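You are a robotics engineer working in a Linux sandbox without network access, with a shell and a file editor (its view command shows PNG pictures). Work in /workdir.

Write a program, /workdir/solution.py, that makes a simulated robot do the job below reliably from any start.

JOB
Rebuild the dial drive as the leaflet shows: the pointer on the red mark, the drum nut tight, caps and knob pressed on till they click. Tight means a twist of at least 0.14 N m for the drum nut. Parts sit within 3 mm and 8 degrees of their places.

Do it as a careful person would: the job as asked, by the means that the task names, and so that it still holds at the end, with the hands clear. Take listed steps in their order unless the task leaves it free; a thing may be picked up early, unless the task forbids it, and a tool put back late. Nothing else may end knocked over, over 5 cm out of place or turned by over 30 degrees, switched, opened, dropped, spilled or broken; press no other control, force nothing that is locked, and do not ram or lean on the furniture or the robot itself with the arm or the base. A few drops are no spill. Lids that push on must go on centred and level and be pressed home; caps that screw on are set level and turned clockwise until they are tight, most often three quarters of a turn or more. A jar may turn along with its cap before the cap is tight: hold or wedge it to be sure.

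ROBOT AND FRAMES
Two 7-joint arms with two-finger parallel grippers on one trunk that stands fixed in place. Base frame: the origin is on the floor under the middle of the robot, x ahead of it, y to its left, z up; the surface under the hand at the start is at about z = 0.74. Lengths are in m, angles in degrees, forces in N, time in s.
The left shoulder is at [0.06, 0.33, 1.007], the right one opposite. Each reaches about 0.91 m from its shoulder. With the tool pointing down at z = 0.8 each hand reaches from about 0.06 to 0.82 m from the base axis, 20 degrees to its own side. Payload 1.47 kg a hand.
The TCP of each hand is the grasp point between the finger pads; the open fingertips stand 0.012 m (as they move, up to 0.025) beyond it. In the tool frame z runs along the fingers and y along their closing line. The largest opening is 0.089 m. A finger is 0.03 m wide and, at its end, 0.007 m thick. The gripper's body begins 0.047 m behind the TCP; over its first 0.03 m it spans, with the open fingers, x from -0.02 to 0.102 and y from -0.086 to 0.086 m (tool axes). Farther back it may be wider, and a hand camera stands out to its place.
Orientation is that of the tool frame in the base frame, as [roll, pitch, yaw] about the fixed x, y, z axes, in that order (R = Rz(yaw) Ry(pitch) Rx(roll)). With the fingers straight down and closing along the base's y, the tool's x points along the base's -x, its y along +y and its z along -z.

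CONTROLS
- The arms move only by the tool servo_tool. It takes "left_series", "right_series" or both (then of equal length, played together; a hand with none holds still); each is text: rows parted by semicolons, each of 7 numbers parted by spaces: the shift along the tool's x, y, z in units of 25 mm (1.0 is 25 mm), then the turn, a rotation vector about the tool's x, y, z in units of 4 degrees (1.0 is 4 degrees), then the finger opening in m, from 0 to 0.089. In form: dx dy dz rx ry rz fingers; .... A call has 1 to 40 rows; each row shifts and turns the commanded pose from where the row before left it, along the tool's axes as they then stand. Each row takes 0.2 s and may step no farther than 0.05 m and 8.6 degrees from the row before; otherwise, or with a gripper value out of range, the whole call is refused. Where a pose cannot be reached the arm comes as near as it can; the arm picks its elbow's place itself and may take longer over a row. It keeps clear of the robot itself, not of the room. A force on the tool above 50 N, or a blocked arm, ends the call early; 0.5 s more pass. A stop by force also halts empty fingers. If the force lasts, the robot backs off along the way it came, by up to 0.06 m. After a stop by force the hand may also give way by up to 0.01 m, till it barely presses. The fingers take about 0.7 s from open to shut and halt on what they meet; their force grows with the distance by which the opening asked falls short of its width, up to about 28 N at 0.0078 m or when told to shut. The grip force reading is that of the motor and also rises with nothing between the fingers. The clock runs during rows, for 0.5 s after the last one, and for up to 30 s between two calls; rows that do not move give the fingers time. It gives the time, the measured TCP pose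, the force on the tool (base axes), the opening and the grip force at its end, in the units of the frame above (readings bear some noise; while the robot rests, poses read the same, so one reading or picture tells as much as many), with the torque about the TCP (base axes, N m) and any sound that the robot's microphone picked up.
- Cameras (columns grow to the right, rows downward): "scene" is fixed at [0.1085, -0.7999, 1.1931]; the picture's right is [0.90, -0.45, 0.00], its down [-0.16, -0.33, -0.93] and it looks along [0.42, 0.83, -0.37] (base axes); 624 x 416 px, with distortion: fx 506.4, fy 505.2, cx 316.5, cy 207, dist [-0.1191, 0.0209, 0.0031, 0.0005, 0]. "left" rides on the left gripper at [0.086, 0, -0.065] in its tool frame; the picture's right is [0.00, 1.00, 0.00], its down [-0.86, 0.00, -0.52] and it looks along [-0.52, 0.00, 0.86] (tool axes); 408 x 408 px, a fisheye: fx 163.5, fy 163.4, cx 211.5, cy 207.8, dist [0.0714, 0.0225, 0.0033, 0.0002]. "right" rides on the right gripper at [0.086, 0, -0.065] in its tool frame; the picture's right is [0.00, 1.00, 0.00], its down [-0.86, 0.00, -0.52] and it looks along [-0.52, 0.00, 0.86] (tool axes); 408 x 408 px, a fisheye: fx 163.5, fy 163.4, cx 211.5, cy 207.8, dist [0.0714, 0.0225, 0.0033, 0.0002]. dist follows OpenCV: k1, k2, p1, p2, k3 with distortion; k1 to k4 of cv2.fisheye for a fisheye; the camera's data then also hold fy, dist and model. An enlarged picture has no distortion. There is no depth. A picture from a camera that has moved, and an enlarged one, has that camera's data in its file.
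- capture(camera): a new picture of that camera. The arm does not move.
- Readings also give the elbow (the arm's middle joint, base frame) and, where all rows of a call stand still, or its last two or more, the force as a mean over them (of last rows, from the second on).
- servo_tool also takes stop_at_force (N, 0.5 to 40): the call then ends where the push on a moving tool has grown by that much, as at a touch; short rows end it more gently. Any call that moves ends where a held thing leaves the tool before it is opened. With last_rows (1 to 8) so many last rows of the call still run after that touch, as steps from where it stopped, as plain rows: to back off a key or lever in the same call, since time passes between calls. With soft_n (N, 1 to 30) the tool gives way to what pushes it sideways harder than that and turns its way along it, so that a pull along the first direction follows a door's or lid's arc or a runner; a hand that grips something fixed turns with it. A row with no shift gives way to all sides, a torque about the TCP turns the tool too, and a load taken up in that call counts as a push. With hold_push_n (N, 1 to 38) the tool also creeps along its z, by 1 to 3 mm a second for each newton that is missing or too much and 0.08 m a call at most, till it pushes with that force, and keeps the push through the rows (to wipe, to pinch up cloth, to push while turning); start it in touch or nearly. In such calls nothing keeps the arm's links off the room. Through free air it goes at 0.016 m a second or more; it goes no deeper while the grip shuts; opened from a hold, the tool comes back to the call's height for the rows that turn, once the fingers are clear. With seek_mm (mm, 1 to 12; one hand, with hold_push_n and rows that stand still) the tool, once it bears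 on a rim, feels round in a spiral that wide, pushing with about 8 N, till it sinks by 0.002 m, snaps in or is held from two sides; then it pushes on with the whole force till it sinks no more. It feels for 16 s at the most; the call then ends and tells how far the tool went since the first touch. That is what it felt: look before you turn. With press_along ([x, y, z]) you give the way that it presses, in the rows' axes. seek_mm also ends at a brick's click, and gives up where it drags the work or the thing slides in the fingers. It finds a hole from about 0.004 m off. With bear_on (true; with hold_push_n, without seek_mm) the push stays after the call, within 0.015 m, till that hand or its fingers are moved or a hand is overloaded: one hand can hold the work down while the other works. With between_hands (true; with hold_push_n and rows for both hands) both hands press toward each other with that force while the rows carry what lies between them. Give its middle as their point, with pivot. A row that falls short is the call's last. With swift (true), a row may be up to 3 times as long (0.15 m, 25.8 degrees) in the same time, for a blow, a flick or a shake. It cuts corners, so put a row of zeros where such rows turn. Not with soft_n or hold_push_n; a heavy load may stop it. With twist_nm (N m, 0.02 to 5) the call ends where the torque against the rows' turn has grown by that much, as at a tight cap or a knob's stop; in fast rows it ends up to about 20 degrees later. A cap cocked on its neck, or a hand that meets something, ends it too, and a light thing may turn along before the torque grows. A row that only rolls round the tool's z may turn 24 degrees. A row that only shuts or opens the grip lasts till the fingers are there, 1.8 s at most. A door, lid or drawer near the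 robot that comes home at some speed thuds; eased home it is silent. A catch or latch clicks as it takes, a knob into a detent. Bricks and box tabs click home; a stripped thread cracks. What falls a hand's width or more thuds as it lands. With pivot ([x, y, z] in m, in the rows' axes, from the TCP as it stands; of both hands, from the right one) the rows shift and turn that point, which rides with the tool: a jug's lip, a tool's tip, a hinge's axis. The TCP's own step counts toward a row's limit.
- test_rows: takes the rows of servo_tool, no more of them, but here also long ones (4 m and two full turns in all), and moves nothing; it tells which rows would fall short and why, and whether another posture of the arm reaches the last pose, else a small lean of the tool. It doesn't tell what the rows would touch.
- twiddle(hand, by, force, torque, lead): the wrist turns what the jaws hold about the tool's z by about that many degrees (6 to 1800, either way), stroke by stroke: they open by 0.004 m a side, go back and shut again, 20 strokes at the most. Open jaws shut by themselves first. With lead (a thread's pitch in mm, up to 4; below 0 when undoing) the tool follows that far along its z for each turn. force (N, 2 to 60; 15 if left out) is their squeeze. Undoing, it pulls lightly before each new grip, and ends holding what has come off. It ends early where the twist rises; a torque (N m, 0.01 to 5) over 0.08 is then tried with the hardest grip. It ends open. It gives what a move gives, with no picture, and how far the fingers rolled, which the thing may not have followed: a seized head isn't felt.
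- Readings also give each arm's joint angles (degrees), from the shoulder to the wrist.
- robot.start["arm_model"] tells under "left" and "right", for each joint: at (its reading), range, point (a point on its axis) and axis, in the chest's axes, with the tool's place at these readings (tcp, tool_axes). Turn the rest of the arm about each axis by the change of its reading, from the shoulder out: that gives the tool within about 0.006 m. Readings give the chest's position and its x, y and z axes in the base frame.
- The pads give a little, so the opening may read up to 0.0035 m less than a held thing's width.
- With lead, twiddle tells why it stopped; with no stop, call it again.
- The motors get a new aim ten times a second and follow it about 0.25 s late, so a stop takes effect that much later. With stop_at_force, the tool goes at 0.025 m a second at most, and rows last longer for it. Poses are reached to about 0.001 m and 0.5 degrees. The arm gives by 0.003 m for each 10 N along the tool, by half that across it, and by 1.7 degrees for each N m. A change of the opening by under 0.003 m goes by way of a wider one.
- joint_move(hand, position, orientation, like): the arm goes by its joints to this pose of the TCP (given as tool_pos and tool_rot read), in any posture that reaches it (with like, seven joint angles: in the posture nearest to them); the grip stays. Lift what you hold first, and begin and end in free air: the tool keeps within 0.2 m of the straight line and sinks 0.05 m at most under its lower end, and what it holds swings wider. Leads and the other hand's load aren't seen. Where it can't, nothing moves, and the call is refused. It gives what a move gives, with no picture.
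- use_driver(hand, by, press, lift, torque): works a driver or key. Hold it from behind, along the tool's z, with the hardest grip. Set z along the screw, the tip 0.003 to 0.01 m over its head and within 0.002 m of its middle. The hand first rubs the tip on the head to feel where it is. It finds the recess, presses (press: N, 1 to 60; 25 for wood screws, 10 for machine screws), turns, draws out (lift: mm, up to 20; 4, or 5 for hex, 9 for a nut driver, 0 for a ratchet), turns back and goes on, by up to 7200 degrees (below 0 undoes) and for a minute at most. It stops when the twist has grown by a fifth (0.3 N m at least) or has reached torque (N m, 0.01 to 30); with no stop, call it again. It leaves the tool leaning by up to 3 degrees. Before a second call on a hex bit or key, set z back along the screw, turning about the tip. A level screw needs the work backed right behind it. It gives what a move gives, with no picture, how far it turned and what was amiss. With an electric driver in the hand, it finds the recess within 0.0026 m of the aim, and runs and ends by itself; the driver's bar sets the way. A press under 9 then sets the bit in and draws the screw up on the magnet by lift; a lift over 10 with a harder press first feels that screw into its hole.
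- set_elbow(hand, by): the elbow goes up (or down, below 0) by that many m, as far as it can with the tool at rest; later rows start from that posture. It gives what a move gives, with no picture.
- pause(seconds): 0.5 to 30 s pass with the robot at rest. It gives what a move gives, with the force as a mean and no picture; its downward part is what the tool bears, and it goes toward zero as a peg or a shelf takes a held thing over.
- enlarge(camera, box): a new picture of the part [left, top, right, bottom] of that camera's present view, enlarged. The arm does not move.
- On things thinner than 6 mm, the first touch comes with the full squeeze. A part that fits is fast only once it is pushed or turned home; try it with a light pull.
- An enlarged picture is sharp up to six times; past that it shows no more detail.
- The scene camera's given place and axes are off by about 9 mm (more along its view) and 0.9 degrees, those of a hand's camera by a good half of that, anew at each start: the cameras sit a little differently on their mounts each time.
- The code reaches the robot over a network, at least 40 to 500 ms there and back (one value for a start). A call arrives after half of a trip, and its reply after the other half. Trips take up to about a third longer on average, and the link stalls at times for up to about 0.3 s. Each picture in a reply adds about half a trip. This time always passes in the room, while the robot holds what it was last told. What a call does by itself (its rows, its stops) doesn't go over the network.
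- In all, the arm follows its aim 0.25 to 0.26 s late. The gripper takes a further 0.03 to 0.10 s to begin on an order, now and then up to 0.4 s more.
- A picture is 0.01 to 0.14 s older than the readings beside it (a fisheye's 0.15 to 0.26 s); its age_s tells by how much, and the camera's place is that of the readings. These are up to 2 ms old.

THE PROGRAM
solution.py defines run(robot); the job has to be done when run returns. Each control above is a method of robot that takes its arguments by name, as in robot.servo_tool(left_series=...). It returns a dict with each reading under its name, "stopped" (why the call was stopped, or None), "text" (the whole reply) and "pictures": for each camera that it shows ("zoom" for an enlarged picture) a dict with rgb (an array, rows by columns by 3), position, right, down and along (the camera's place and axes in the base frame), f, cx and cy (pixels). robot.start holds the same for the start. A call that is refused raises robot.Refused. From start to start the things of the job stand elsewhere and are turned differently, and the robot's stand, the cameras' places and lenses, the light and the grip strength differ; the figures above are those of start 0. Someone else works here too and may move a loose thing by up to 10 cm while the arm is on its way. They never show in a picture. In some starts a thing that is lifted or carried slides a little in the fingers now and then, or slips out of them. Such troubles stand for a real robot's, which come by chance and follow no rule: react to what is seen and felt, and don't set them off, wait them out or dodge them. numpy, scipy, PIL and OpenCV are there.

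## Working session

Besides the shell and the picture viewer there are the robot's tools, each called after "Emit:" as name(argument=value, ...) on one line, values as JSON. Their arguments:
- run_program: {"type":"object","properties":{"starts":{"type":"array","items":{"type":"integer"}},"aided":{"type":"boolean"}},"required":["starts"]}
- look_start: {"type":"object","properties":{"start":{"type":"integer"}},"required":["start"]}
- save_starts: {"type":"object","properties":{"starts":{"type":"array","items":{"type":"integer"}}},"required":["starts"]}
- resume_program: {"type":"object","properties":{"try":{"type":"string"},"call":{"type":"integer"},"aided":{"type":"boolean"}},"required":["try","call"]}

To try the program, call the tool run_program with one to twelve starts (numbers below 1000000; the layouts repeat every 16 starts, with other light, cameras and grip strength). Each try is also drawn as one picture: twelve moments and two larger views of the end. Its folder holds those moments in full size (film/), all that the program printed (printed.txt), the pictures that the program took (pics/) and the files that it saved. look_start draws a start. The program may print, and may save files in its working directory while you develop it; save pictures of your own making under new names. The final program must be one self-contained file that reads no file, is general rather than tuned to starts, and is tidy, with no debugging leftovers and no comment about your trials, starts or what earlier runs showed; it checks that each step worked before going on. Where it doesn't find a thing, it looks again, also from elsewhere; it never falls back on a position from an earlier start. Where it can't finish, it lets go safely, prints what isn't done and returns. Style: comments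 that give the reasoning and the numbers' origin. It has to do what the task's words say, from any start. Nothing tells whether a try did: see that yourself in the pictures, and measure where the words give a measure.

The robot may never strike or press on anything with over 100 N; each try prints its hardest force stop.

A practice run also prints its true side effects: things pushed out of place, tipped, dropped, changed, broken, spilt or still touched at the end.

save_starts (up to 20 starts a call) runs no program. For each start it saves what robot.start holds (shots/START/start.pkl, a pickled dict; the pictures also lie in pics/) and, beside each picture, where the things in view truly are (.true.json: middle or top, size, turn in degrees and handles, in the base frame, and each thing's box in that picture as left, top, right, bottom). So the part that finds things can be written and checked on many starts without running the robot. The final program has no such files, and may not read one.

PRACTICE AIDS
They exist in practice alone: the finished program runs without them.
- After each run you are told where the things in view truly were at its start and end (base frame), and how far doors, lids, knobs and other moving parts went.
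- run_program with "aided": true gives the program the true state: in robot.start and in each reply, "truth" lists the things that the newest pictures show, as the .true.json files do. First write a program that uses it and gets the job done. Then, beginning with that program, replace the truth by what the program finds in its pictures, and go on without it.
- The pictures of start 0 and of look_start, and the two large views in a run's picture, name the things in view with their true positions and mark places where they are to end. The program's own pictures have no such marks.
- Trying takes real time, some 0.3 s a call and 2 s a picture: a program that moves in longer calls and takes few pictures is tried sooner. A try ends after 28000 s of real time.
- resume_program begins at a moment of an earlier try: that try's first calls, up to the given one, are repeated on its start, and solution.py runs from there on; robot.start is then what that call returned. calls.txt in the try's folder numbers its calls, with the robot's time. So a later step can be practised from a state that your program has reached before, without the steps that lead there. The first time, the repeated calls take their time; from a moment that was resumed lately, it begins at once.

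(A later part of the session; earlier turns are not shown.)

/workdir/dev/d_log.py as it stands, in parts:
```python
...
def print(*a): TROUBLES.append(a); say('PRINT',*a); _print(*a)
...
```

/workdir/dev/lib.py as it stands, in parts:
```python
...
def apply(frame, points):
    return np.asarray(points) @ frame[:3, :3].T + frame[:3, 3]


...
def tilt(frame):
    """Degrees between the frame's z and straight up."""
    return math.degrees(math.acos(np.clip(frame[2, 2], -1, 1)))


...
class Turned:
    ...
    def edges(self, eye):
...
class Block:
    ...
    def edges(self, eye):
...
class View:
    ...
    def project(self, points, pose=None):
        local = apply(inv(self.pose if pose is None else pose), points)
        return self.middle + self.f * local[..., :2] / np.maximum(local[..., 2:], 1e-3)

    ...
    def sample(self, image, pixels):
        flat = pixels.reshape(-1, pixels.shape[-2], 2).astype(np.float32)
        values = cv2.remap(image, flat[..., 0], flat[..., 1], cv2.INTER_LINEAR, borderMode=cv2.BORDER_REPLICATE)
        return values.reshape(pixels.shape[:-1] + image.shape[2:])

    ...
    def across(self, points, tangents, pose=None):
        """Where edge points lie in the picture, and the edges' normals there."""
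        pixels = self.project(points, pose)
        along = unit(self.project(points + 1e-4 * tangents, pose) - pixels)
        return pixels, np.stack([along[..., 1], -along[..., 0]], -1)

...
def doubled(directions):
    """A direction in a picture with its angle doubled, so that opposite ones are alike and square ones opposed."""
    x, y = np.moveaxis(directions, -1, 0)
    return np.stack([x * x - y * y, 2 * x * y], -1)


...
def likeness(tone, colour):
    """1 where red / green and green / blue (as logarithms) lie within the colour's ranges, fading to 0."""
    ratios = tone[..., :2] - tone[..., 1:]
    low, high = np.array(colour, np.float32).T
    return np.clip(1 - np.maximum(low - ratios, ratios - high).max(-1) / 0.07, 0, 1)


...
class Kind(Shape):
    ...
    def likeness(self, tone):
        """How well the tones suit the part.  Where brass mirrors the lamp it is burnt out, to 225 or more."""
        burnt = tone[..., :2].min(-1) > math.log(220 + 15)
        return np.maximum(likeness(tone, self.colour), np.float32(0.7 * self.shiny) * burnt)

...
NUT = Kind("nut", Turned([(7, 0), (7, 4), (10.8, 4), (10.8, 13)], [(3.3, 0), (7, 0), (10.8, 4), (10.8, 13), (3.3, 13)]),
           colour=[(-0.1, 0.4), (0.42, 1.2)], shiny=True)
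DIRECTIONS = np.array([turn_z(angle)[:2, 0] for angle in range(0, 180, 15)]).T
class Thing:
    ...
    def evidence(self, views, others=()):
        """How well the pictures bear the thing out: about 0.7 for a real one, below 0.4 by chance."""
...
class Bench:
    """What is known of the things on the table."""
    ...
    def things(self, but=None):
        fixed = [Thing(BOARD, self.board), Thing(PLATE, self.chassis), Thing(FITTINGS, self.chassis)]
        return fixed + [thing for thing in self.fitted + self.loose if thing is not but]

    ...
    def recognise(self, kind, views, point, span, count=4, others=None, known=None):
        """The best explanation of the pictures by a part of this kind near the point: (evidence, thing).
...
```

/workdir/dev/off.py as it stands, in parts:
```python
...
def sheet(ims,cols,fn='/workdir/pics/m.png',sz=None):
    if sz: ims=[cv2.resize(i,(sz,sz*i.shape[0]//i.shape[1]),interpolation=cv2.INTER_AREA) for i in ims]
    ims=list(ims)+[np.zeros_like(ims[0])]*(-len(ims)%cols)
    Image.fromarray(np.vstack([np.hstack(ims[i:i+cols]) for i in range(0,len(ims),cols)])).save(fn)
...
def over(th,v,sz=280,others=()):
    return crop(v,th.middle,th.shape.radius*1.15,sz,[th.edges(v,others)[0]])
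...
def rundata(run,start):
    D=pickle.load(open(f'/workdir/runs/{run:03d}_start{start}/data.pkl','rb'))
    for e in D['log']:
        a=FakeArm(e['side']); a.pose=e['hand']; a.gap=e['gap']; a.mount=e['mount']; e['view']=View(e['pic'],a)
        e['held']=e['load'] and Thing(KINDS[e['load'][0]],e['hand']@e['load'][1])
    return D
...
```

```bash
cd /workdir/dev; cat off.py; cat t56.py; cat d_log.py; cat d_side.py; ls ../runs | tail -12
```

```text
"""offline helpers"""
import json,glob,pickle,time,sys
import numpy as np, cv2
from PIL import Image
from lib import *
np.set_printoptions(precision=2,suppress=True,linewidth=200)
class FakeArm:
    def __init__(s,side): s.side=side; s.mount=np.eye(4); s.pose=np.eye(4); s.gap=.089
def loadview(fn,arm):
    d=json.load(open(fn.replace('.png','.json'))); d['rgb']=np.array(Image.open(fn).convert('RGB'))
    v=View(d,arm); v.hand=v.given@inv(CAMERA); return v
def sheet(ims,cols,fn='/workdir/pics/m.png',sz=None):
    if sz: ims=[cv2.resize(i,(sz,sz*i.shape[0]//i.shape[1]),interpolation=cv2.INTER_AREA) for i in ims]
    ims=list(ims)+[np.zeros_like(ims[0])]*(-len(ims)%cols)
    Image.fromarray(np.vstack([np.hstack(ims[i:i+cols]) for i in range(0,len(ims),cols)])).save(fn)
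def dots(im,px,col=(0,0,255),r=1.0,k=1):
    for u in px:
        if np.all(abs(u)<3000): cv2.circle(im,tuple(((u*k+(k-1)/2)*16).astype(int).tolist()),int(r*16),col,-1,cv2.LINE_AA,4)
def datasets(): return sorted(glob.glob('/workdir/runs/01[12]*/data.pkl'),key=lambda f:int(f.split('start')[1].split('/')[0]))
def loaddata(fn):
    D=pickle.load(open(fn,'rb')); A={s:FakeArm(s) for s in('left','right')}
    for e in D['log']:
        a=A[e['side']]; a.pose=e['hand']; a.gap=e['gap']; e['view']=View(e['pic'],a)
    D['arms']=A; D['n']=int(fn.split('start')[1].split('/')[0]); return D

def caldata(fn):
    D=loaddata(fn); ch,m=pickle.load(open('/workdir/dev/cal.pkl','rb'))[D['n']]; D['ch']=ch
    for s,a in D['arms'].items(): a.mount=m[s]
    return D
def crop(v,P,rad,sz=280,pts=(),cols=((255,0,255),(0,255,255),(255,255,0))):
    u=v.project(P); k=sz/2/(rad*v.f/np.linalg.norm(P-v.eye))
    M=np.array([[k,0,sz/2-k*u[0]],[0,k,sz/2-k*u[1]]]); im=cv2.warpAffine(v.rgb,M,(sz,sz),flags=cv2.INTER_CUBIC)
    for p,c in zip(pts,cols): dots(im,(v.project(p) if p.shape[-1]==3 else p)@M[:,:2].T+M[:,2],c,1.0)
    return im
KINDS=dict(pulley=PULLEY,cap=CAP,flywheel=FLYWHEEL,drum=DRUM,knob=KNOB,nut=NUT,pointer=POINTER)
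def kind(t): return KINDS[t['name'].split()[-1]]
def flat_truth(t,D):
    z=D['ch'][2,3]-.02-(.011 if t['foot_top_z'][0]<.745 else 0)
    P=shift(*t['centre'][:2],z)@turn_z(t['yaw'])
    return Thing(kind(t),P@shift(0,.0095,0) if kind(t) is POINTER else P)
def groups(D):
    G={}
    for e in D['log']:
        if e['tag']=='part': G.setdefault(tuple(e['truth']['centre']),(e['truth'],[]))[1].append(e['view'])
    return list(G.values())
def over(th,v,sz=280,others=()):
    return crop(v,th.middle,th.shape.radius*1.15,sz,[th.edges(v,others)[0]])
def bench_of(D):
    V=[e['view'] for e in D['log'] if e['tag']=='over']
    try: B=pickle.load(open('/workdir/dev/boards.pkl','rb'))[D['n']]
    except Exception: B=find_board(V,D['ch'])
    return Bench(D['ch'],B),V
def parts_truth(D): return [t for t in D['things'] if t['name'].split()[-1] in KINDS]
def rundata(run,start):
    D=pickle.load(open(f'/workdir/runs/{run:03d}_start{start}/data.pkl','rb'))
    for e in D['log']:
        a=FakeArm(e['side']); a.pose=e['hand']; a.gap=e['gap']; a.mount=e['mount']; e['view']=View(e['pic'],a)
        e['held']=e['load'] and Thing(KINDS[e['load'][0]],e['hand']@e['load'][1])
    return D
def label(im,t):
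    im=np.ascontiguousarray(im); cv2.putText(im,t,(4,14),0,0.45,(0,0,0),3); cv2.putText(im,t,(4,14),0,0.45,(255,255,255),1); return im
def full(v,pts=(),sz=400,cols=((255,0,255),(0,255,255),(255,255,0))):
    k=sz/v.rgb.shape[1]; im=cv2.resize(v.rgb,(sz,sz),interpolation=cv2.INTER_AREA if k<1 else cv2.INTER_CUBIC)
    for p,c in zip(pts,cols): dots(im,v.project(p),c,1.0,k)
    return im
def sub(p,*pairs):
    p='/workdir/dev/'+p; s=open(p).read()
    for a,b in pairs:
        assert a in s,a
        s=s.replace(a,b)
    open(p,'w').write(s)
from off import *
ims=[]
for st,spans in((38,[(565,570),(700,705)]),(39,[(580,596),(905,916),(1375,1385),(1590,1600),(330,362)])):
  D=rundata(27,st)
  for e in D['log']:
    if any(a<=e['t']<=b for a,b in spans):
        T=[t for t in e['truth'] if t['name'].split()[-1] in KINDS and np.linalg.norm(np.array(t['centre'])-e['point'])<.1]
        print(st,int(e['t']),e['tag'],(e['point']*1000).round(1),[(t['name'].split()[-1],t['centre'],t['tilt']) for t in T],(e['hand'][:3,3]*1000).round(1))
        ims.append(label(full(e['view'],[e['point'][None]],sz=300),f"{st} {e['tag']} {e['t']:.0f}"))
sheet(ims[:12],4)

# ---- dev logging
import pickle, time, traceback
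np.set_printoptions(precision=2,suppress=True,linewidth=200)
LIMIT=1700; MAXT=5; TROUBLES=[]
_print=print
def print(*a): TROUBLES.append(a); say('PRINT',*a); _print(*a)
TEXTS=[]; LOG=[]; TAG=['']; F=[None]; CLOCK=[0.]
def say(*a): open('log.txt','a').write(f"{CLOCK[0]:6.1f} "+' '.join(str(x) for x in a)+'\n')
def keep(tag,v,**k):
    LOG.append(dict(tag=tag,side=v.arm.side,hand=v.hand,gap=v.gap,mount=v.arm.mount.copy(),t=CLOCK[0],truth=v.truth,pic=dict(rgb=v.rgb,f=v.f,cx=v.middle[0],cy=v.middle[1],position=v.given[:3,3],right=v.given[:3,0],down=v.given[:3,1],along=v.given[:3,2]),**k))
class Spy:
    def __init__(s,r): s.r=r; s.start=r.start; s.Refused=r.Refused; s.last={}; s.n=0
    def __getattr__(s,n):
        f=getattr(s.r,n)
        def g(**k):
            if CLOCK[0]>LIMIT or len(TROUBLES)>MAXT: raise SystemExit('limit')
            r=f(**k); s.last=r; s.n+=1; CLOCK[0]=r.get('clock',CLOCK[0])
            side='left' if 'left_series' in k else 'right' if 'right_series' in k else k.get('hand')
            o={a:b for a,b in k.items() if 'series' not in a and a not in('press_along','hand','position','orientation','like')}
            if side and (set(o)-{'stop_at_force'} or r.get('stopped') or r.get('heard')): say(f'      #{s.n}',n.replace('servo_tool',''),side[0],o,'z%.1f'%(r[side+'_tool_pos'][2]*1000),'F',r[side+'_wrist_force'],'gap',r[side+'_finger_gap'],('STOP' if 'as much as was asked' in r['stopped'] else r['stopped'][:120]) if r.get('stopped') else '',r.get('heard') or '',r.get('fingers rolled',''))
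            if n=='twiddle' or 'seek_mm' in k: say('TEXT',[l for l in r['text'].split('\n') if not l.startswith(('left_','right_','chest','clock'))],r[side+'_torque'])
            return r
        return g
def tell(x):
    if isinstance(x,Thing): return f"<{getattr(x.shape,'name','?')} {(x.middle*1000).round(1)} t{tilt(x.pose):.0f}{'F' if x.flat else ''}>"
    if isinstance(x,Plan): return 'NOPLAN' if x.arm is None else f"Plan {x.cost:.1f}{x.arm.side[0]} w{x.width*1000:.0f} a{180-tilt(x.grip):.0f} h{180-tilt(x.start@x.grip):.0f} r{x.arm.posture(x.start@x.grip)[2]:.0f} x{apply(inv(x.grip),(0,0,.007))[0]*1000:.0f}"
    if isinstance(x,tuple): return '('+' '.join(map(tell,x))+')'
    if isinstance(x,Arm): return x.side[0]
    if isinstance(x,(float,np.floating)): return f'{x:.4g}'
    if isinstance(x,(Kind,Post)): return x.name
    if isinstance(x,np.ndarray): return str((x[:3,3]*1000).round(1)) if x.shape==(4,4) else ''
    return str(x) if x is None or isinstance(x,(bool,int,str)) else ''
def watch(cls,name,pre=None,post=None):
    f=getattr(cls,name)
    def g(s,*a,**k):
        TAG.append(name); st=pre(s,*a) if pre else None
        try: r=f(s,*a,**k)
        except Exception as e: say('  '*(len(TAG)-2)+name,'RAISED',repr(e)[:200]); raise
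        finally: TAG.pop()
        say('  '*(len(TAG)-1)+name,*[tell(x) for x in a[:2]],'->',tell(r),post(s,st,r,*a) if post else '')
        return r
    setattr(cls,name,g)
_look=Arm.look
def look(a,p,r):
    v=_look(a,p,r); v.truth=a.robot.last.get('truth'); b=F[0].bench
    keep(TAG[-1],v,point=np.array(p),load=a.load and (a.load.shape.name,a.load.pose),chassis=b and b.chassis,call=a.robot.n); return v
Arm.look=look
watch(Observer,'get_bearings',post=lambda s,*a:f"ch {tell(s.bench.chassis)} {heading(s.bench.chassis[:3,0]):.1f} mark {s.red_mark*1000:.1f} "+str([(a.mount[:3,3]*1000).round(1) for a in s.arms]))
watch(Observer,'survey',post=lambda s,*a:f"board {tell(s.bench.board)} "+' '.join(map(tell,s.bench.loose)))
for n in('inspect','locate_chassis'): watch(Observer,n)
watch(Observer,'check_seat',post=lambda s,st,r,v,k,seat:r and f"off {((r.pose-seat)[:3,3]*1000).round(1)} ang {apart(r.pose,seat)[1]:.1f} ev {r.evidence(v):.2f}")
watch(Observer,'check_load',pre=lambda s,a:a.load,post=lambda s,st,r,a:f"moved {((a.load.middle-st.middle)*1000).round(1)} pitch {apart(a.load.pose,st.pose)[1]:.1f}")
_pc=place_chassis
def place_chassis(v,ch,m):
    r=_pc(v,ch,m); say('      chassis seen',((r-ch)[:2,3]*1000).round(2),'%.2f'%wrap(heading(r[:3,0])-heading(ch[:3,0])),len(m[0])); return r
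watch(Observer,'glance_at_dial')
_rec=Bench.recognise
def rec(s,k,V,*a):
    r=_rec(s,k,V,*a)
    if TAG[-1]!='survey': say('      recognise',len(V),tell(r))
    return r
Bench.recognise=rec
for n in('plan','pick','drag','grasp','set_down','insert','press','tighten','finish','free_hands','lower'): watch(Fitter,n)
watch(Fitter,'do',post=lambda s,*a:[np.round(a.joints).astype(int) for a in s.out])
_tr=Arm.travel
def tr(a,g,h):
    a0=a.aim; j0=a.reply[a.side+'_joint angles']; n=len(TEXTS)
    try: _tr(a,g,h)
    except Trouble:
        say('TRAVEL',tell(a0),tell(g),'h%.3f'%h,'got',tell(a.pose),'ang %.1f'%apart(g,a.pose)[1],'post',[[round(float(x),3) for x in a.posture(q)[1:]] for q in(a0,g)],j0,a.reply[a.side+'_joint angles']); raise
Arm.travel=tr
_Fi=Fitter.__init__
def Fi(s,r): F[0]=s; _Fi(s,r)
Fitter.__init__=Fi
def wrapped(body,robot):
    t0=time.process_time()
    try: body(Spy(robot))
    except BaseException as e: say('EXC',traceback.format_exc()); print('EXC',repr(e))
    b=F[0].bench
    import resource; say('END cpu %.0f rss %d'%(time.process_time()-t0,resource.getrusage(0).ru_maxrss//1024))
    pickle.dump(dict(log=LOG,things=robot.start.get('truth'),chassis=b and b.chassis,board=b and b.board,mounts={a.side:a.mount for a in F[0].arms}),open('data.pkl','wb'))
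_run=run
def run(robot): wrapped(_run,robot)

LIMIT=2600; MAXT=60
FORCED=[None]
_plan=Fitter.plan; _rp=Fitter.resting_places; _wo=Terrain.way_out; WAY=[None]
def rp(s,terrain,thing):
    if FORCED[0] is None: return _rp(s,terrain,thing)
    kind=thing.shape; leans,spots,yaws,ax=FORCED[0]; spots=spots or terrain.free_spots(kind.radius+8*MM,s.arms,4); P=[]
    for lean in leans:
        L=turn(ax,lean)@shift(*-kind.middle); low=apply(L,kind.surface)[:,2].min()
        P+=[shift(*sp-low*UP+MM*UP)@turn_z(y)@L for sp in spots for y in yaws]
    return np.array(P),np.repeat(1.5*np.arange(len(leans)),len(P)//len(leans))
def plan(s,th,seat):
    if FORCED[0] is None: return _plan(s,th,seat)
    T=Terrain(s.bench,th); p=plan_move(T,s.choice_of_arms(),th,*s.resting_places(T,th)); say('forced',tell(p))
    if p.arm is None: raise Trouble('dev: no forced plan')
    return p,False
Fitter.plan=plan; Fitter.resting_places=rp
def wo(T,th):
    r=_wo(T,th) if WAY[0] is None else WAY[0]; say('   slide',(r*1000).round()); return r
Terrain.way_out=wo
def truth_near(s,kind,p):
    s.out[0].look(p,.1); T=[t for t in s.robot.last['truth'] if t['name'].split()[-1]==kind.name]
    return [(((np.array(t['centre'])-s.bench.chassis[:3,3])@s.bench.chassis[:3,:3]*1000).round().tolist(),t['tilt']) for t in T if np.linalg.norm(np.array(t['centre'])-p)<.07]
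def forced(s,th,seat,leans,spots=None,yaws=range(0,360,20),ax=(0,1,0)):
    FORCED[0]=(leans,spots,yaws,ax)
    try: arm,_=s.pick(th,seat); s.set_down(arm)
    finally: FORCED[0]=None
    th=s.look_again(s.bench.loose[-1]); say('SCRAMBLED',th.shape.name,leans[0],tell(th),truth_near(s,th.shape,th.middle)); return th
def recover(s,th,seat):
    kind=th.shape; t0=CLOCK[0]; n=len(TROUBLES); p=th.middle
    for k in range(7):
        try:
            if not th:
                s.survey(); th=min((x for x in s.bench.loose if x.shape is kind),key=lambda x:np.linalg.norm(x.middle-p))
            if th.standing and s.bench.off_plate(th.middle)>.02: say('RESULT',kind.name,'ok','%.0fs'%(CLOCK[0]-t0),k,len(TROUBLES)-n,truth_near(s,kind,th.middle)); return
            arm,direct=s.pick(th,seat); s.set_down(arm); p=s.bench.loose[-1].middle; th=s.look_again(s.bench.loose[-1])
        except Trouble as e:
            print(e); s.free_hands(); th=None
            if len(TROUBLES)-n>2: break
    say('RESULT',kind.name,'FAILED')
def scenario(s,kind,what):
    seat=s.seat(next(st for st in steps_of_leaflet(s.bench.chassis) if st[0] is kind)); ch=s.bench.chassis; yaw=heading(ch[:3,0])
    th=min((x for x in s.bench.loose if x.shape is kind),key=lambda x:(not x.standing,abs(x.middle[0]-.45)+abs(x.middle[1])))
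    side=[90,80,70,62] if kind is not NUT else [90,82]
    ax=(-1,0,0) if kind is POINTER else (0,1,0); along=(yaw,yaw+180)
    say('SCENARIO',kind.name,what)
    if what=='side': th=forced(s,th,seat,side,ax=ax)
    elif what=='flip':
        th=forced(s,th,seat,side,ax=ax); th=forced(s,th,seat,[180,170,160,150],ax=ax)
    else:
        gap=kind.radius+.017
        if what=='wall':
            sign=-np.sign(ch[0,1]); pts=[(x,sign*(.061+gap),-.02) for x in np.arange(-.1,.11,.02)]
        else: sign=-1; pts=[(x,.0415-gap,0) for x in(-.06,-.03,.04,.06)]
        th=forced(s,th,seat,side,ax=ax)
        th=forced(s,th,seat,[90],[apply(ch,p) for p in pts],along,ax)
        y=apply(inv(ch),th.middle)[1]; goal=sign*(.061+kind.width/2) if what=='wall' else .0415-kind.width/2
        for _ in range(2):
            y=apply(inv(ch),th.middle)[1]
            if abs(goal-y)<.003: break
            WAY[0]=ch[:3,1]*(goal-y)
            try: th=s.look_again(s.drag(th))
            finally: WAY[0]=None
            say('SCRAMBLED drag to y',round(goal*1000),tell(th),truth_near(s,kind,th.middle))
    recover(s,th,seat)
SETS=[[(CAP,'side'),(CAP,'rail'),(NUT,'flip'),(POINTER,'flip'),(KNOB,'flip')],[(CAP,'flip'),(NUT,'wall'),(POINTER,'rail'),(CAP,'wall'),(DRUM,'side')]]
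def rebuild(s):
    s.persist(s.get_bearings); s.persist(s.survey)
    for kind,what in SETS[int(s.bench.chassis[1,3]<-.085)]:
        try: scenario(s,kind,what)
        except (Trouble,GiveUp,ValueError) as e: say('scenario failed',repr(e)); s.free_hands(); s.survey()
Fitter.rebuild=rebuild
025_start38
025_start40
025_start44
025_start45
026_start100
026_start101
026_start102
026_start103
026_start104
026_start105
027_start38
027_start39
```

```bash
cd /workdir/dev/src; cat 30_view.py 40_chassis.py
```

```text
# ---------------------------------------------------------------- pictures

class View:
    """An enlarged (so undistorted) picture of a hand camera."""

    def __init__(self, picture, arm):
        self.arm, self.hand, self.gap = arm, arm.pose, arm.gap
        self.rgb = picture["rgb"]
        self.f, self.middle = picture["f"], np.array([picture["cx"], picture["cy"]])
        self.given = shift(*picture["position"])
        axes = np.array([picture["right"], picture["down"], picture["along"]]).T
        self.given[:3, :3] = Rotation.from_matrix(axes).as_matrix()
        # Logarithms make an edge as strong in shadow as in glare; the 15 keeps grain in the dark down.
        self.tone = gaussian_filter(np.log(self.rgb.astype(np.float32) + 15), (0.7, 0.7, 0))

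    @property
    def pose(self):
        return self.given @ self.arm.mount

    @property
    def eye(self):
        return self.pose[:3, 3]

    def project(self, points, pose=None):
        local = apply(inv(self.pose if pose is None else pose), points)
        return self.middle + self.f * local[..., :2] / np.maximum(local[..., 2:], 1e-3)

    def holds(self, pixels, margin=3):
        return ((pixels > margin) & (pixels < np.array(self.rgb.shape[1::-1]) - 1 - margin)).all(-1)

    def sample(self, image, pixels):
        flat = pixels.reshape(-1, pixels.shape[-2], 2).astype(np.float32)
        values = cv2.remap(image, flat[..., 0], flat[..., 1], cv2.INTER_LINEAR, borderMode=cv2.BORDER_REPLICATE)
        return values.reshape(pixels.shape[:-1] + image.shape[2:])

    def redraw(self, grid):
        """The tones at a grid of points in space, smoothed to the grid's cell, and which of them are in sight."""
        pixels = self.project(grid)
        cell = np.median(np.linalg.norm(np.diff(pixels, axis=0), axis=-1))
        tone = cv2.GaussianBlur(self.tone, (0, 0), 0.35 * cell) if cell > 1.5 else self.tone
        seen = self.sample(self.clear, pixels) > 0.99
        return self.sample(tone, pixels), seen & self.holds(pixels)

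    def clear(self):
        """1 where the picture shows the room, 0 where it shows the hand."""
        rows, columns = self.rgb.shape[:2]
        pixels = np.dstack(np.meshgrid(np.arange(1.5, columns, 4), np.arange(1.5, rows, 4)))
        rays = np.dstack([(pixels - self.middle) / self.f, np.ones(pixels.shape[:2])])
        clear = (~self.behind_hand(apply(self.pose, rays))).astype(np.float32)
        return cv2.resize(cv2.erode(clear, np.ones((3, 3))), (columns, rows))

    def field(self):
        return edge_field(self.tone, 1.3)

    def behind_hand(self, points):
        """Which points the fingers or the gripper's body hide."""
        eye, points = apply(inv(self.hand), self.eye), apply(inv(self.hand), points)
        tip, side = fingertip(self.gap), self.gap / 2
        hidden = crosses_box(eye, points, (-0.04, -0.09, -0.2), (0.03, 0.09, -0.042))[0]
        for sign in (-1, 1):
            for thickness, end in ((0.009, tip + MM), (0.018, tip - 0.018), (0.045, tip - 0.045)):
                low, high = sorted((sign * (side - 0.5 * MM), sign * (side + thickness)))
                hidden |= crosses_box(eye, points, (-0.0165, low, -0.06), (0.0165, high, end))[0]
        return hidden

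    def sees(self, points, things=()):
        """Which points are in the picture, and behind neither the hand nor one of the things."""
        seen = self.holds(self.project(points)) & ~self.behind_hand(points)
        for thing in things:
            back = inv(thing.pose)
            seen &= ~thing.shape.hides(apply(back, points), apply(back, self.eye))
        return seen

    def across(self, points, tangents, pose=None):
        """Where edge points lie in the picture, and the edges' normals there."""
        pixels = self.project(points, pose)
        along = unit(self.project(points + 1e-4 * tangents, pose) - pixels)
        return pixels, np.stack([along[..., 1], -along[..., 0]], -1)

    def profiles(self, pixels, normals, reach):
        """Tones along each normal at half-pixel steps, averaged over 3 pixels along the edge."""
        steps = np.arange(-2 * reach - 3, 2 * reach + 4) / 2
        line = pixels[:, None] + normals[:, None] * steps[:, None]
        along = (normals[:, ::-1] * (1, -1))[:, None]
        return sum(self.sample(self.tone, line + k * along) for k in (-1, 0, 1)) / 3, steps[3:-3]


def doubled(directions):
    """A direction in a picture with its angle doubled, so that opposite ones are alike and square ones opposed."""
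    x, y = np.moveaxis(directions, -1, 0)
    return np.stack([x * x - y * y, 2 * x * y], -1)


def edge_field(tone, blur):
    """The doubled normals of a picture's edges, each edge worth up to 1 and spread by `blur` pixels.  Summed
    along an outline, edges that follow it add up while clutter cancels out."""
    dx, dy = (cv2.Sobel(tone, cv2.CV_32F, *order, scale=1 / 8) for order in ((1, 0), (0, 1)))
    crest = cv2.Canny((1000 * dx).astype(np.int16), (1000 * dy).astype(np.int16), 8, 14, L2gradient=True) > 0
    power = (dx * dx + dy * dy).mean(-1, keepdims=True)
    field = doubled(np.stack([dx, dy], -1)).mean(2) / (power + 0.02 ** 2) * crest[..., None]
    field = cv2.GaussianBlur(field, (0, 0), blur) * (2.5 * blur)
    return field / np.maximum(1, np.linalg.norm(field, axis=-1, keepdims=True))


def likeness(tone, colour):
    """1 where red / green and green / blue (as logarithms) lie within the colour's ranges, fading to 0."""
    ratios = tone[..., :2] - tone[..., 1:]
    low, high = np.array(colour, np.float32).T
    return np.clip(1 - np.maximum(low - ratios, ratios - high).max(-1) / 0.07, 0, 1)


def flat_grid(frame, half, cell):
    """A grid of points in the frame's xy plane, round its origin."""
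    x, y = (np.arange(-round(h / cell), round(h / cell) + 1) * cell for h in np.broadcast_to(half, 2))
    return apply(frame, np.dstack(np.meshgrid(x, y, [0.0])))


def peaks(response, steps, weights=1.0):
    """Place (finer than a step) and height of each row's best peak; the height is 0 where there is none."""
    inner = response[:, 1:-1]
    is_peak = (inner >= response[:, :-2]) & (inner > response[:, 2:])
    best = np.where(is_peak, (response * weights)[:, 1:-1], -np.inf).argmax(1) + 1
    rows = np.arange(len(best))
    before, height, after = (response[rows, best + k] for k in (-1, 0, 1))
    fine = np.clip(0.5 * (before - after) / np.minimum(before - 2 * height + after, -1e-9), -1, 1)
    return steps[best] + 0.5 * fine, np.where(is_peak.any(1), height, 0.0)


# ---------------------------------------------------------------- the chassis
# Its frame lies in the middle of the plate's top: x runs along the dial toward the high numbers, y toward
# the rail.  All sizes were measured by triangulation from twenty close pictures.

TABLE_Z = 0.74  # a first guess only; the calibration measures the real height
BOARD_THICK, PLATE_THICK = 0.011, 0.020
BOARD_HALF = np.array([0.165, 0.28])
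PLATE_HALF = np.array([0.130, 0.061])
DIAL_HALF_LENGTH, DIAL_Y = 0.088, (0.011, 0.035)
DIAL_MIDDLE = np.array([0.0, 0.023, 0.0])
RAIL_Y, RAIL_HEIGHT = 0.043, 0.012


class Post:
    def __init__(self, name, x, y, collar, seat, radius, top):
        """In mm: place, corner radius and height of the hexagonal collar, radius and height of the pin."""
        self.name, self.foot = name, np.array([x, y, 0]) * MM
        self.collar, self.seat, self.radius, self.top = collar * MM, seat * MM, radius * MM, top * MM
        self.piece = Turned([(collar, 0), (collar, seat), (radius, seat), (radius, top)], at=(x, y))


AXLES = [Post("axle at the dial's low end", -112, 43, 5.7, 6, 2, 22),
         Post("middle axle", 8, -9, 5.7, 6, 2, 22),
         Post("axle at the dial's high end", 112, 43, 5.7, 6, 2, 22)]
DRUM_SHAFT = Post("drum shaft", -62, -19, 10.2, 6, 3, 40)
DRIVE_SHAFT = Post("drive shaft", 72, -25, 9.2, 4, 3, 29)
POSTS = AXLES + [DRUM_SHAFT, DRIVE_SHAFT]
FITTINGS = Shape(Block((-88, 41.5, 0), (88, 44.5, 12)), *(post.piece for post in POSTS))  # the rail and the posts


def dial_marks():
    """Points and tangents of the black dial's border (clockwise) and of its white ticks (every 8 mm),
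    and which of them are ticks."""
    half, (near, far) = DIAL_HALF_LENGTH, DIAL_Y
    marks = []
    for x in np.linspace(-0.97, 0.97, 44) * half:
        marks += [(x, far, 1, 0, 0), (x, near, -1, 0, 0)]
    for y in np.linspace(near + 2 * MM, far - 2 * MM, 10):
        marks += [(-half, y, 0, 1, 0), (half, y, 0, -1, 0)]
    marks += [(x * MM, y * MM, 0, 1, 1) for x in range(-80, 81, 8) for y in (25.5, 28.2)]
    marks = np.array(marks)
    zero = np.zeros(len(marks))
    return np.c_[marks[:, :2], zero], np.c_[marks[:, 2:4], zero], marks[:, 4] > 0


DIAL_POINTS, DIAL_TANGENTS, DIAL_TICKS = dial_marks()
DIAL_ENDS = abs(DIAL_POINTS[:, 0]) == DIAL_HALF_LENGTH


def dial_marks_in_sight(view, chassis, things):
    """Which of the dial's marks are in the picture and not behind the hand, the fittings or these things."""
    points = apply(chassis, DIAL_POINTS)
    return view.sees(points, things) & ~FITTINGS.hides(DIAL_POINTS, apply(inv(chassis), view.eye))


def match_dial(view, chassis, wanted, reach, pose):
    """Find the wanted marks within `reach` pixels of where a camera at this pose would have them.
    Returns the numbers of the marks found, their pixels and their normals."""
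    pixels, normals = view.across(apply(chassis, DIAL_POINTS), DIAL_TANGENTS @ chassis[:3, :3].T, pose)
    tones, steps = view.profiles(pixels, normals, reach)
    light = tones[..., :2].mean(-1)
    border = light[:, 5:-1] - light[:, 1:-5]  # the brass outside is lighter than the dial
    tick = light[:, 3:-3] - np.maximum(light[:, :-6], light[:, 6:])
    offset, strength = peaks(np.where(DIAL_TICKS[:, None], tick, border), steps)
    good = np.flatnonzero(wanted & (strength > 0.08) & view.holds(pixels))
    return good, (pixels + normals * offset[:, None])[good], normals[good]


def dial_misfit(view, chassis, match, pose=None):
    marks, pixels, normals = match
    return ((view.project(apply(chassis, DIAL_POINTS[marks]), pose) - pixels) * normals).sum(1)


def dial_picture(x, y):
    """How the middle of the chassis looks from above at these places, as darkness and redness."""
    dial = (abs(x) < DIAL_HALF_LENGTH) & (y > DIAL_Y[0]) & (y < DIAL_Y[1])
    rail = (abs(x) < DIAL_HALF_LENGTH) & (abs(y - RAIL_Y) < 3 * MM)
    plate = (abs(x) < PLATE_HALF[0]) & (abs(y) < PLATE_HALF[1])
    return np.dstack([plate & ~dial & ~rail, dial]).astype(np.float32)


def search_dial(view, middle, span, yaws, cell):
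    """Try the chassis at these yaws within `span` of the middle, on the picture redrawn as from above.
    Returns the best correlation and its frame."""
    half = PLATE_HALF + 0.01
    model = dial_picture(*np.meshgrid(np.arange(-half[0], half[0], cell), np.arange(-half[1], half[1], cell)))
    model -= model.mean((0, 1))
    grid = np.dstack(np.meshgrid(np.arange(-half[0] - span, half[0] + span, cell),
                                 np.arange(-half[1] - span, half[1] + span, cell), [0.0]))
    red, green, blue = np.moveaxis(view.tone, -1, 0)
    brass = np.clip(np.minimum(3 * (red - green) + 0.6, 3 * (green - blue) - 0.9), 0, 1)
    brass = np.maximum(brass, view.rgb[..., :2].min(-1) > 245)  # glare bleaches the brass
    light = (red + green) / 2
    dark = np.clip(2 * (cv2.morphologyEx(light, cv2.MORPH_CLOSE, np.ones((61, 61))) - light), 0, 1) * (1 - brass)
    looks = np.dstack([brass, dark]).astype(np.float32)
    best = (-1.0, None)
    for yaw in yaws:
        frame = shift(*middle) @ turn_z(yaw)
        points = apply(frame, grid)
        pixels = view.project(points)
        above = view.sample(looks, pixels)
        above[~view.holds(pixels, 0)] = 0.3
        score = cv2.matchTemplate(above, model, cv2.TM_CCORR) / (model ** 2).sum()
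        row, column = np.unravel_index(score.argmax(), score.shape)
        if score[row, column] > best[0]:
            best = (float(score[row, column]), frame @ shift(column * cell - span, row * cell - span))
    return best


def lock_on_dial(view, chassis, things=(), rough=True):
    """Fit the camera's pose to the dial, from a guess good to 2 mm or, if rough, 4 mm.  Returns the marks that
    agree, or None."""
    six = np.zeros(6)
    stiffness = np.repeat([30.0, 15.0], 3)  # holds what a partly seen dial leaves open
    pixel = np.linalg.norm(view.eye - chassis[:3, 3]) / view.f
    in_sight = dial_marks_in_sight(view, chassis, things)
    # A far search would take one tick for the next, so it goes by the border alone.
    passes = [(round(4 * MM / pixel), in_sight & ~DIAL_TICKS)] * rough
    for reach, wanted in passes + [(round(2.5 * MM / pixel), in_sight), (3, in_sight), (2, in_sight)]:
        match = match_dial(view, chassis, wanted, reach, view.pose @ nudge(six))
        if len(match[0]) < 25:
            return None

        def misfit(six):
            return np.r_[dial_misfit(view, chassis, match, view.pose @ nudge(six)), stiffness * six]

        six = least_squares(misfit, six, loss="cauchy", f_scale=reach / 5, x_scale=MM, max_nfev=12).x
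    good = abs(misfit(six)[:-6]) < 0.6
    found = np.isin(np.arange(len(in_sight)), match[0][good])
    # The long borders would fit anywhere along the dial; only the ticks and the ends prove the place.
    for marks, least in [(DIAL_TICKS, 8), (in_sight, 25)] + [(DIAL_ENDS, 5)] * rough:
        if (found & marks).sum() < max(least, 0.65 * (in_sight & marks).sum()):
            return None
    return tuple(item[good] for item in match)


def find_dial(view, guess, span, things=(), rises=(0,)):
    """The dial in a close picture: a rough frame of the chassis and the marks, or None.  It is tried at each
    of the `rises` (mm) above the guess."""
    yaws = heading(guess[:3, 0]) + np.arange(-6, 6.1, 1.5)
    tries = [search_dial(view, guess[:3, 3] + rise * MM * UP, span, yaws, 1.5 * MM) for rise in rises]
    for _, frame in sorted(tries, key=lambda item: -item[0]):
        match = lock_on_dial(view, frame, things)
        if match:
            return frame, match
    return None


def place_chassis(view, chassis, match):
    """The chassis slid and turned on the board to suit the marks that a calibrated camera found."""
    def moved(x):
        return chassis @ nudge(np.r_[x[:2], 0, 0, 0, x[2]])

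    return moved(least_squares(lambda x: dial_misfit(view, moved(x), match), np.zeros(3), loss="soft_l1", x_scale=MM).x)


def find_red_mark(view, chassis):
    """Where along the dial the red mark lies, or None.  The mark is 6 mm wide."""
    along = np.arange(-DIAL_HALF_LENGTH, DIAL_HALF_LENGTH, 0.25 * MM)
    points = apply(chassis, np.c_[along, 0 * along + 0.027, 0 * along])
    tone = view.sample(view.tone, view.project(points))
    redness = np.convolve((tone[:, 0] - tone[:, 1]) * view.sees(points), np.hanning(33) / 16, "same")
    return along[redness.argmax()] if redness.max() > 0.5 else None


def calibrate(chassis, sightings):
    """Solve for the chassis and the cameras' mounts together, from (view, match) pairs.  The pictures differ
    in roll and lean, which tells a camera's error from the chassis's place."""
    arms = list({view.arm.side: view.arm for view, _ in sightings}.values())

    def unpack(x):
        return chassis @ nudge(np.r_[x[:3], 0, 0, x[3]]), dict(zip(arms, map(nudge, x[4:].reshape(-1, 6))))

    def misfit(x):
        frame, mounts = unpack(x)
        # A view's marks share its pose error, so each view counts alike however many it has.
        rows = [dial_misfit(view, frame, match, view.given @ mounts[view.arm]) * 10 / math.sqrt(len(match[0]))
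                for view, match in sightings]
        # The mounts are off by about 5 mm and 0.5 degrees, as the robot's description says.
        return np.concatenate(rows + [x[4:] / np.tile(np.repeat([5 * MM, 0.009], 3), len(arms))])

    start = np.concatenate([np.zeros(4)] + [np.r_[arm.mount[:3, 3], rotvec(arm.mount)] for arm in arms])
    frame, mounts = unpack(least_squares(misfit, start, loss="soft_l1", x_scale=MM).x)
    for arm, mount in mounts.items():
        arm.mount = mount
    return frame, [np.median(abs(dial_misfit(view, frame, match))) for view, match in sightings]
```

```bash
cd /workdir/dev; cat src/*.py > lib.py; cat span.sh; ./span.sh 027 39 560 640; cat > t57.py <<'E'
from off import *
D=rundata(27,39); B=Bench(D['chassis'],D['board'])
E=[e for e in D['log'] if 585<=e['t']<=597]
V=[e['view'] for e in E]
for e in E: print(e['t'],e['tag'],e['point'],[(t['centre'],t['tilt']) for t in e['truth'] if 'nut' in t['name']])
ims=[]
for VV in (V[:1],V[1:],V):
    ev,th=B.recognise(NUT,VV,E[0]['point'],.018,6,B.things())
    print(len(VV),ev,th.middle*1000,tilt(th.pose),th.flat,[th.evidence([v],B.things()) for v in V])
    for v in V:
        pts,tg=th.edges(v,B.things()); px,nr=v.across(pts,tg); f=(v.sample(v.field,px)*doubled(nr)).sum(1)
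        w=abs(nr@DIRECTIONS)**8; print('   mean',f.mean(),'weak',((f@w+3*f.mean())/(w.sum(0)+3)).min(),'col',NUT.likeness(v.sample(v.tone,v.project(apply(th.pose,NUT.sample[:120])))).mean())
        ims.append(over(th,v,350,B.things()))
sheet(ims,2)
E
python3 t57.py
```

```text
#!/bin/bash
awk -v a=$3 -v b=$4 '$1>=a && $1<=b' /workdir/runs/$1_start$2/log.txt | sed 's/  */ /g; s/axle at the dial.s //; s/stop_at_force/sf/' | cut -c1-${W:-170}
 560.6 recognise 1 (0.7769 <nut [ 297.6 -231.8 746.6] t0F>)
 570.7 grasp Plan 8.2r w22 a20 h20 r191 x-3 <nut [ 297.6 -231.8 746.6] t0F> -> None 
 570.7 pick <nut [ 297.2 -231.6 746.6] t0F> [514.9 -95.1 797.1] -> (r False) 
 577.4 check_load r -> moved [-0.7 0. 1.2] pitch 0.4
 581.3 #231 r {'sf': 3} z778.3 F [0.0, -0.6, 0.4] gap 0.0223 STOP 
 581.3 lower r [393.9 53.3 779.6] -> -0.001307 
 584.1 set_down r -> None 
 590.1 recognise 1 (0.7291 <nut [389.1 72.6 761.9] t90F>)
 595.8 recognise 2 (0.4643 <nut [388.8 73. 761.9] t90F>)
 595.8 recognise 2 (0.07582 <pulley [391.1 69.2 755.6] t0F>)
 595.8 recognise 2 (0.03451 <cap [395. 75.1 757.2] t90F>)
 595.8 recognise 2 (0.09514 <pointer [389.9 71.2 762.1] t121>)
 595.8 recognise 2 (0.01361 <flywheel [394.9 93.6 774.9] t90F>)
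 595.8 recognise 2 (0.01663 <drum [403. 85.3 761.1] t180F>)
 595.8 recognise 2 (-0.00215 <knob [391.3 82.8 761.1] t0F>)
 595.8 recognise 2 (0.4643 <nut [388.8 73. 761.9] t90F>)
 595.8 inspect <nut [389.9 76.3 761.9] t90> -> None 
 595.8 scenario failed Trouble('the nut is not where it was')
 619.8 free_hands -> None 
590.1 inspect [0.39 0.08 0.76] [([0.389, 0.073, 0.762], 90)]
595.8 inspect [0.39 0.08 0.76] [([0.389, 0.073, 0.762], 90)]
1 0.24063320970391727 [389.03  67.96 763.63] 53.65663634003467 False [np.float64(0.306274407687079), np.float64(0.05516300862379699)]
   mean 0.306274407687079 weak 0.12564989590458964 col 0.67376465
   mean 0.05516300862379699 weak -0.003682411056575995 col 0.7553102
1 0.7203809832781718 [388.69  73.25 761.78] 89.99999999972327 True [np.float64(0.12319618841607827), np.float64(0.7203809832781718)]
   mean 0.12319618841607827 weak 0.029176728738768736 col 0.9765991
   mean 0.7203809832781718 weak 0.6790454686833409 col 0.9698273
2 0.46431580353693025 [388.77  73.04 761.94] 89.99999998504525 True [np.float64(0.4182073461210097), np.float64(0.5104242609528509)]
   mean 0.4182073461210097 weak 0.3336157644902671 col 1.0
   mean 0.5104242609528509 weak 0.3369396742478088 col 0.95948154
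```

View /workdir/pics/m.png

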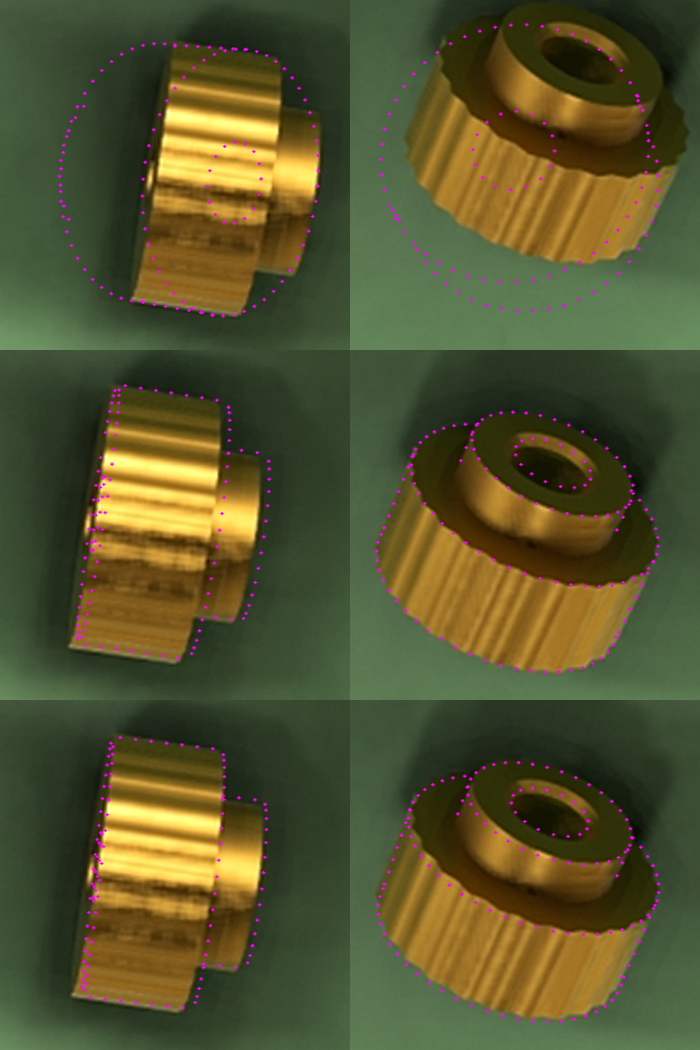

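```bash
cd /workdir/dev; cat ed.py; cat t49.py; echo ------; cat t52.py; echo -----; cat t53.py
```

```text
def sub(p,*pairs):
    p='/workdir/dev/'+p; s=open(p).read()
    for a,b in pairs:
        assert a in s,a
        s=s.replace(a,b)
    open(p,'w').write(s)
def span(p,a,b,new):
    p='/workdir/dev/'+p; s=open(p).read(); i=s.index(a); j=s.index(b,i) if b else len(s)
    open(p,'w').write(s[:i]+new+s[j:])
from off import *
def load():
    S=pickle.load(open('insp.pkl','rb'))
    for s in S:
        V=[]
        for e in s['views']:
            a=FakeArm(e['side']); a.pose=e['hand']; a.gap=e['gap']; a.mount=e['mount']; V.append(View(e['pic'],a))
        s['V']=V; b=s['b']=Bench(s['chassis'],s['board']); b.fitted=[Thing(KINDS[n],p) for n,p in s['fitted']]
        s['th']=Thing(KINDS[s['kind']],s['pose'])
    return S
def weakest(th,V,others):
    out=[]
    for v in V:
        P,T=th.edges(v,others)
        if len(P)<=20: continue
        px,n=v.across(P,T); a=(v.sample(v.field,px)*doubled(n)).sum(1)
        ang=np.radians(np.arange(0,180,15)); w=abs(n@np.array([np.cos(ang),np.sin(ang)]))**8
        out.append(((a@w)/(w.sum(0)+1e-6)).min())
    return out
if __name__=='__main__':
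  S=load()
  for s in sorted(S,key=lambda s:(s['d']<.004,s['kind'],-s['ev'])):
    if s['ev']<.4 and s['d']>.004: continue
    w=weakest(s['th'],s['V'],s['b'].things())
    print(s['run'],s['st'],'%5.0f'%s['t'],s['kind'][:4],'d%.0f'%min(99,s['d']*1000),'ev%.2f'%s['ev'],'t%.0f%s'%(tilt(s['pose']),'F'*s['flat']),np.round(w,2),end=' | ')
------
from t49 import *
from multiprocessing import Pool
S=load()
def one(i):
    s=S[i]; k=KINDS[s['kind']]; ev,th=s['b'].recognise(k,s['V'],s['point'],0.018,6,s['b'].things())
    d=np.linalg.norm(np.array(s['truth']['centre'])-th.middle) if s['truth'] else 9
    return ev,d,tilt(th.pose),th.flat
with Pool(2) as p: R=p.map(one,range(len(S)))
for s,(ev,d,t,fl) in zip(S,R):
    real=min(d,s['d'])<(.012 if s['kind']=='pointer' else .004)
    if (real and (abs(ev-s['ev'])>.03 or ev<.55)) or (not real and ev>.4): print(s['run'],s['st'],int(s['t']),s['kind'],'REAL' if real else 'false','%.2f -> %.2f'%(s['ev'],ev),'t%.0f'%t,fl,'d%.0f'%(d*1000))
-----
from t32 import *
from multiprocessing import Pool
import re
def bench_at(S,D):
    T={tuple(t['centre']):t for e in S for t in e['truth'] if t['name'].split()[-1] in KINDS}
    b=Bench(S[0]['chassis'],D['board']); T=list(T.values()); loose=list(T)
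    for kk,post,h in steps_of_leaflet(b.chassis):
        th=Thing(kk,b.chassis@shift(*(post.foot if post else np.array([-.056,RAIL_Y,0]))+h*MM*UP))
        m=[x for x in T if kind(x) is kk and np.linalg.norm(np.array(x['centre'])-th.middle)<(.011 if kk is POINTER else .003)]
        if m: b.fitted.append(th); loose=[x for x in loose if not any(x is y for y in m)]
    return b,loose
def one(a):
    run,st,i=a; D=CACHE[run,st]; S=surveys(D)[i]; b,T=bench_at(S,D); V=[e['view'] for e in S]
    W=collections.Counter(kind(t) for t in T); out=[]; got=[]; t0=time.time()
    for sc,th in b.finds(V,W):
        if sum(o.shape is th.shape for o in got)<W[th.shape] and all(max(th.overlap([o]),o.overlap([th]))<.1 for o in got):
            true=any(kind(t) is th.shape and np.linalg.norm(th.middle-t['centre'])<.014 for t in T)
            if sc>.6 and th.standing:
                got.append(th)
                if not true: out.append(f'PLAINGHOST {th.shape.name} {sc:.2f}')
            else:
                out.append(f"{th.shape.name[:4]}{'+' if true else '?'}{sc:.2f}/t{tilt(th.pose):.0f}")
                if true: got.append(th)
    miss=[(t['name'].split()[-1],(apply(inv(b.chassis),t['centre'])*1000).round().tolist(),t['tilt']) for t in T if not any(o.shape is kind(t) and np.linalg.norm(o.middle-t['centre'])<.014 for o in got)]
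    return f"{run} {st} t{S[0]['t']:.0f} {len(got)}/{len(T)} {time.time()-t0:.0f}s "+' '.join(out)+(' MISS '+str(miss) if miss else '')
if __name__=='__main__':
  for run,st in eval(sys.argv[1]):
    CACHE={(run,st):rundata(run,st)}; n=len(surveys(CACHE[run,st]))
    with Pool(2) as p:
        for r in p.imap(one,[(run,st,i) for i in range(n)]): print(r,flush=True)
```

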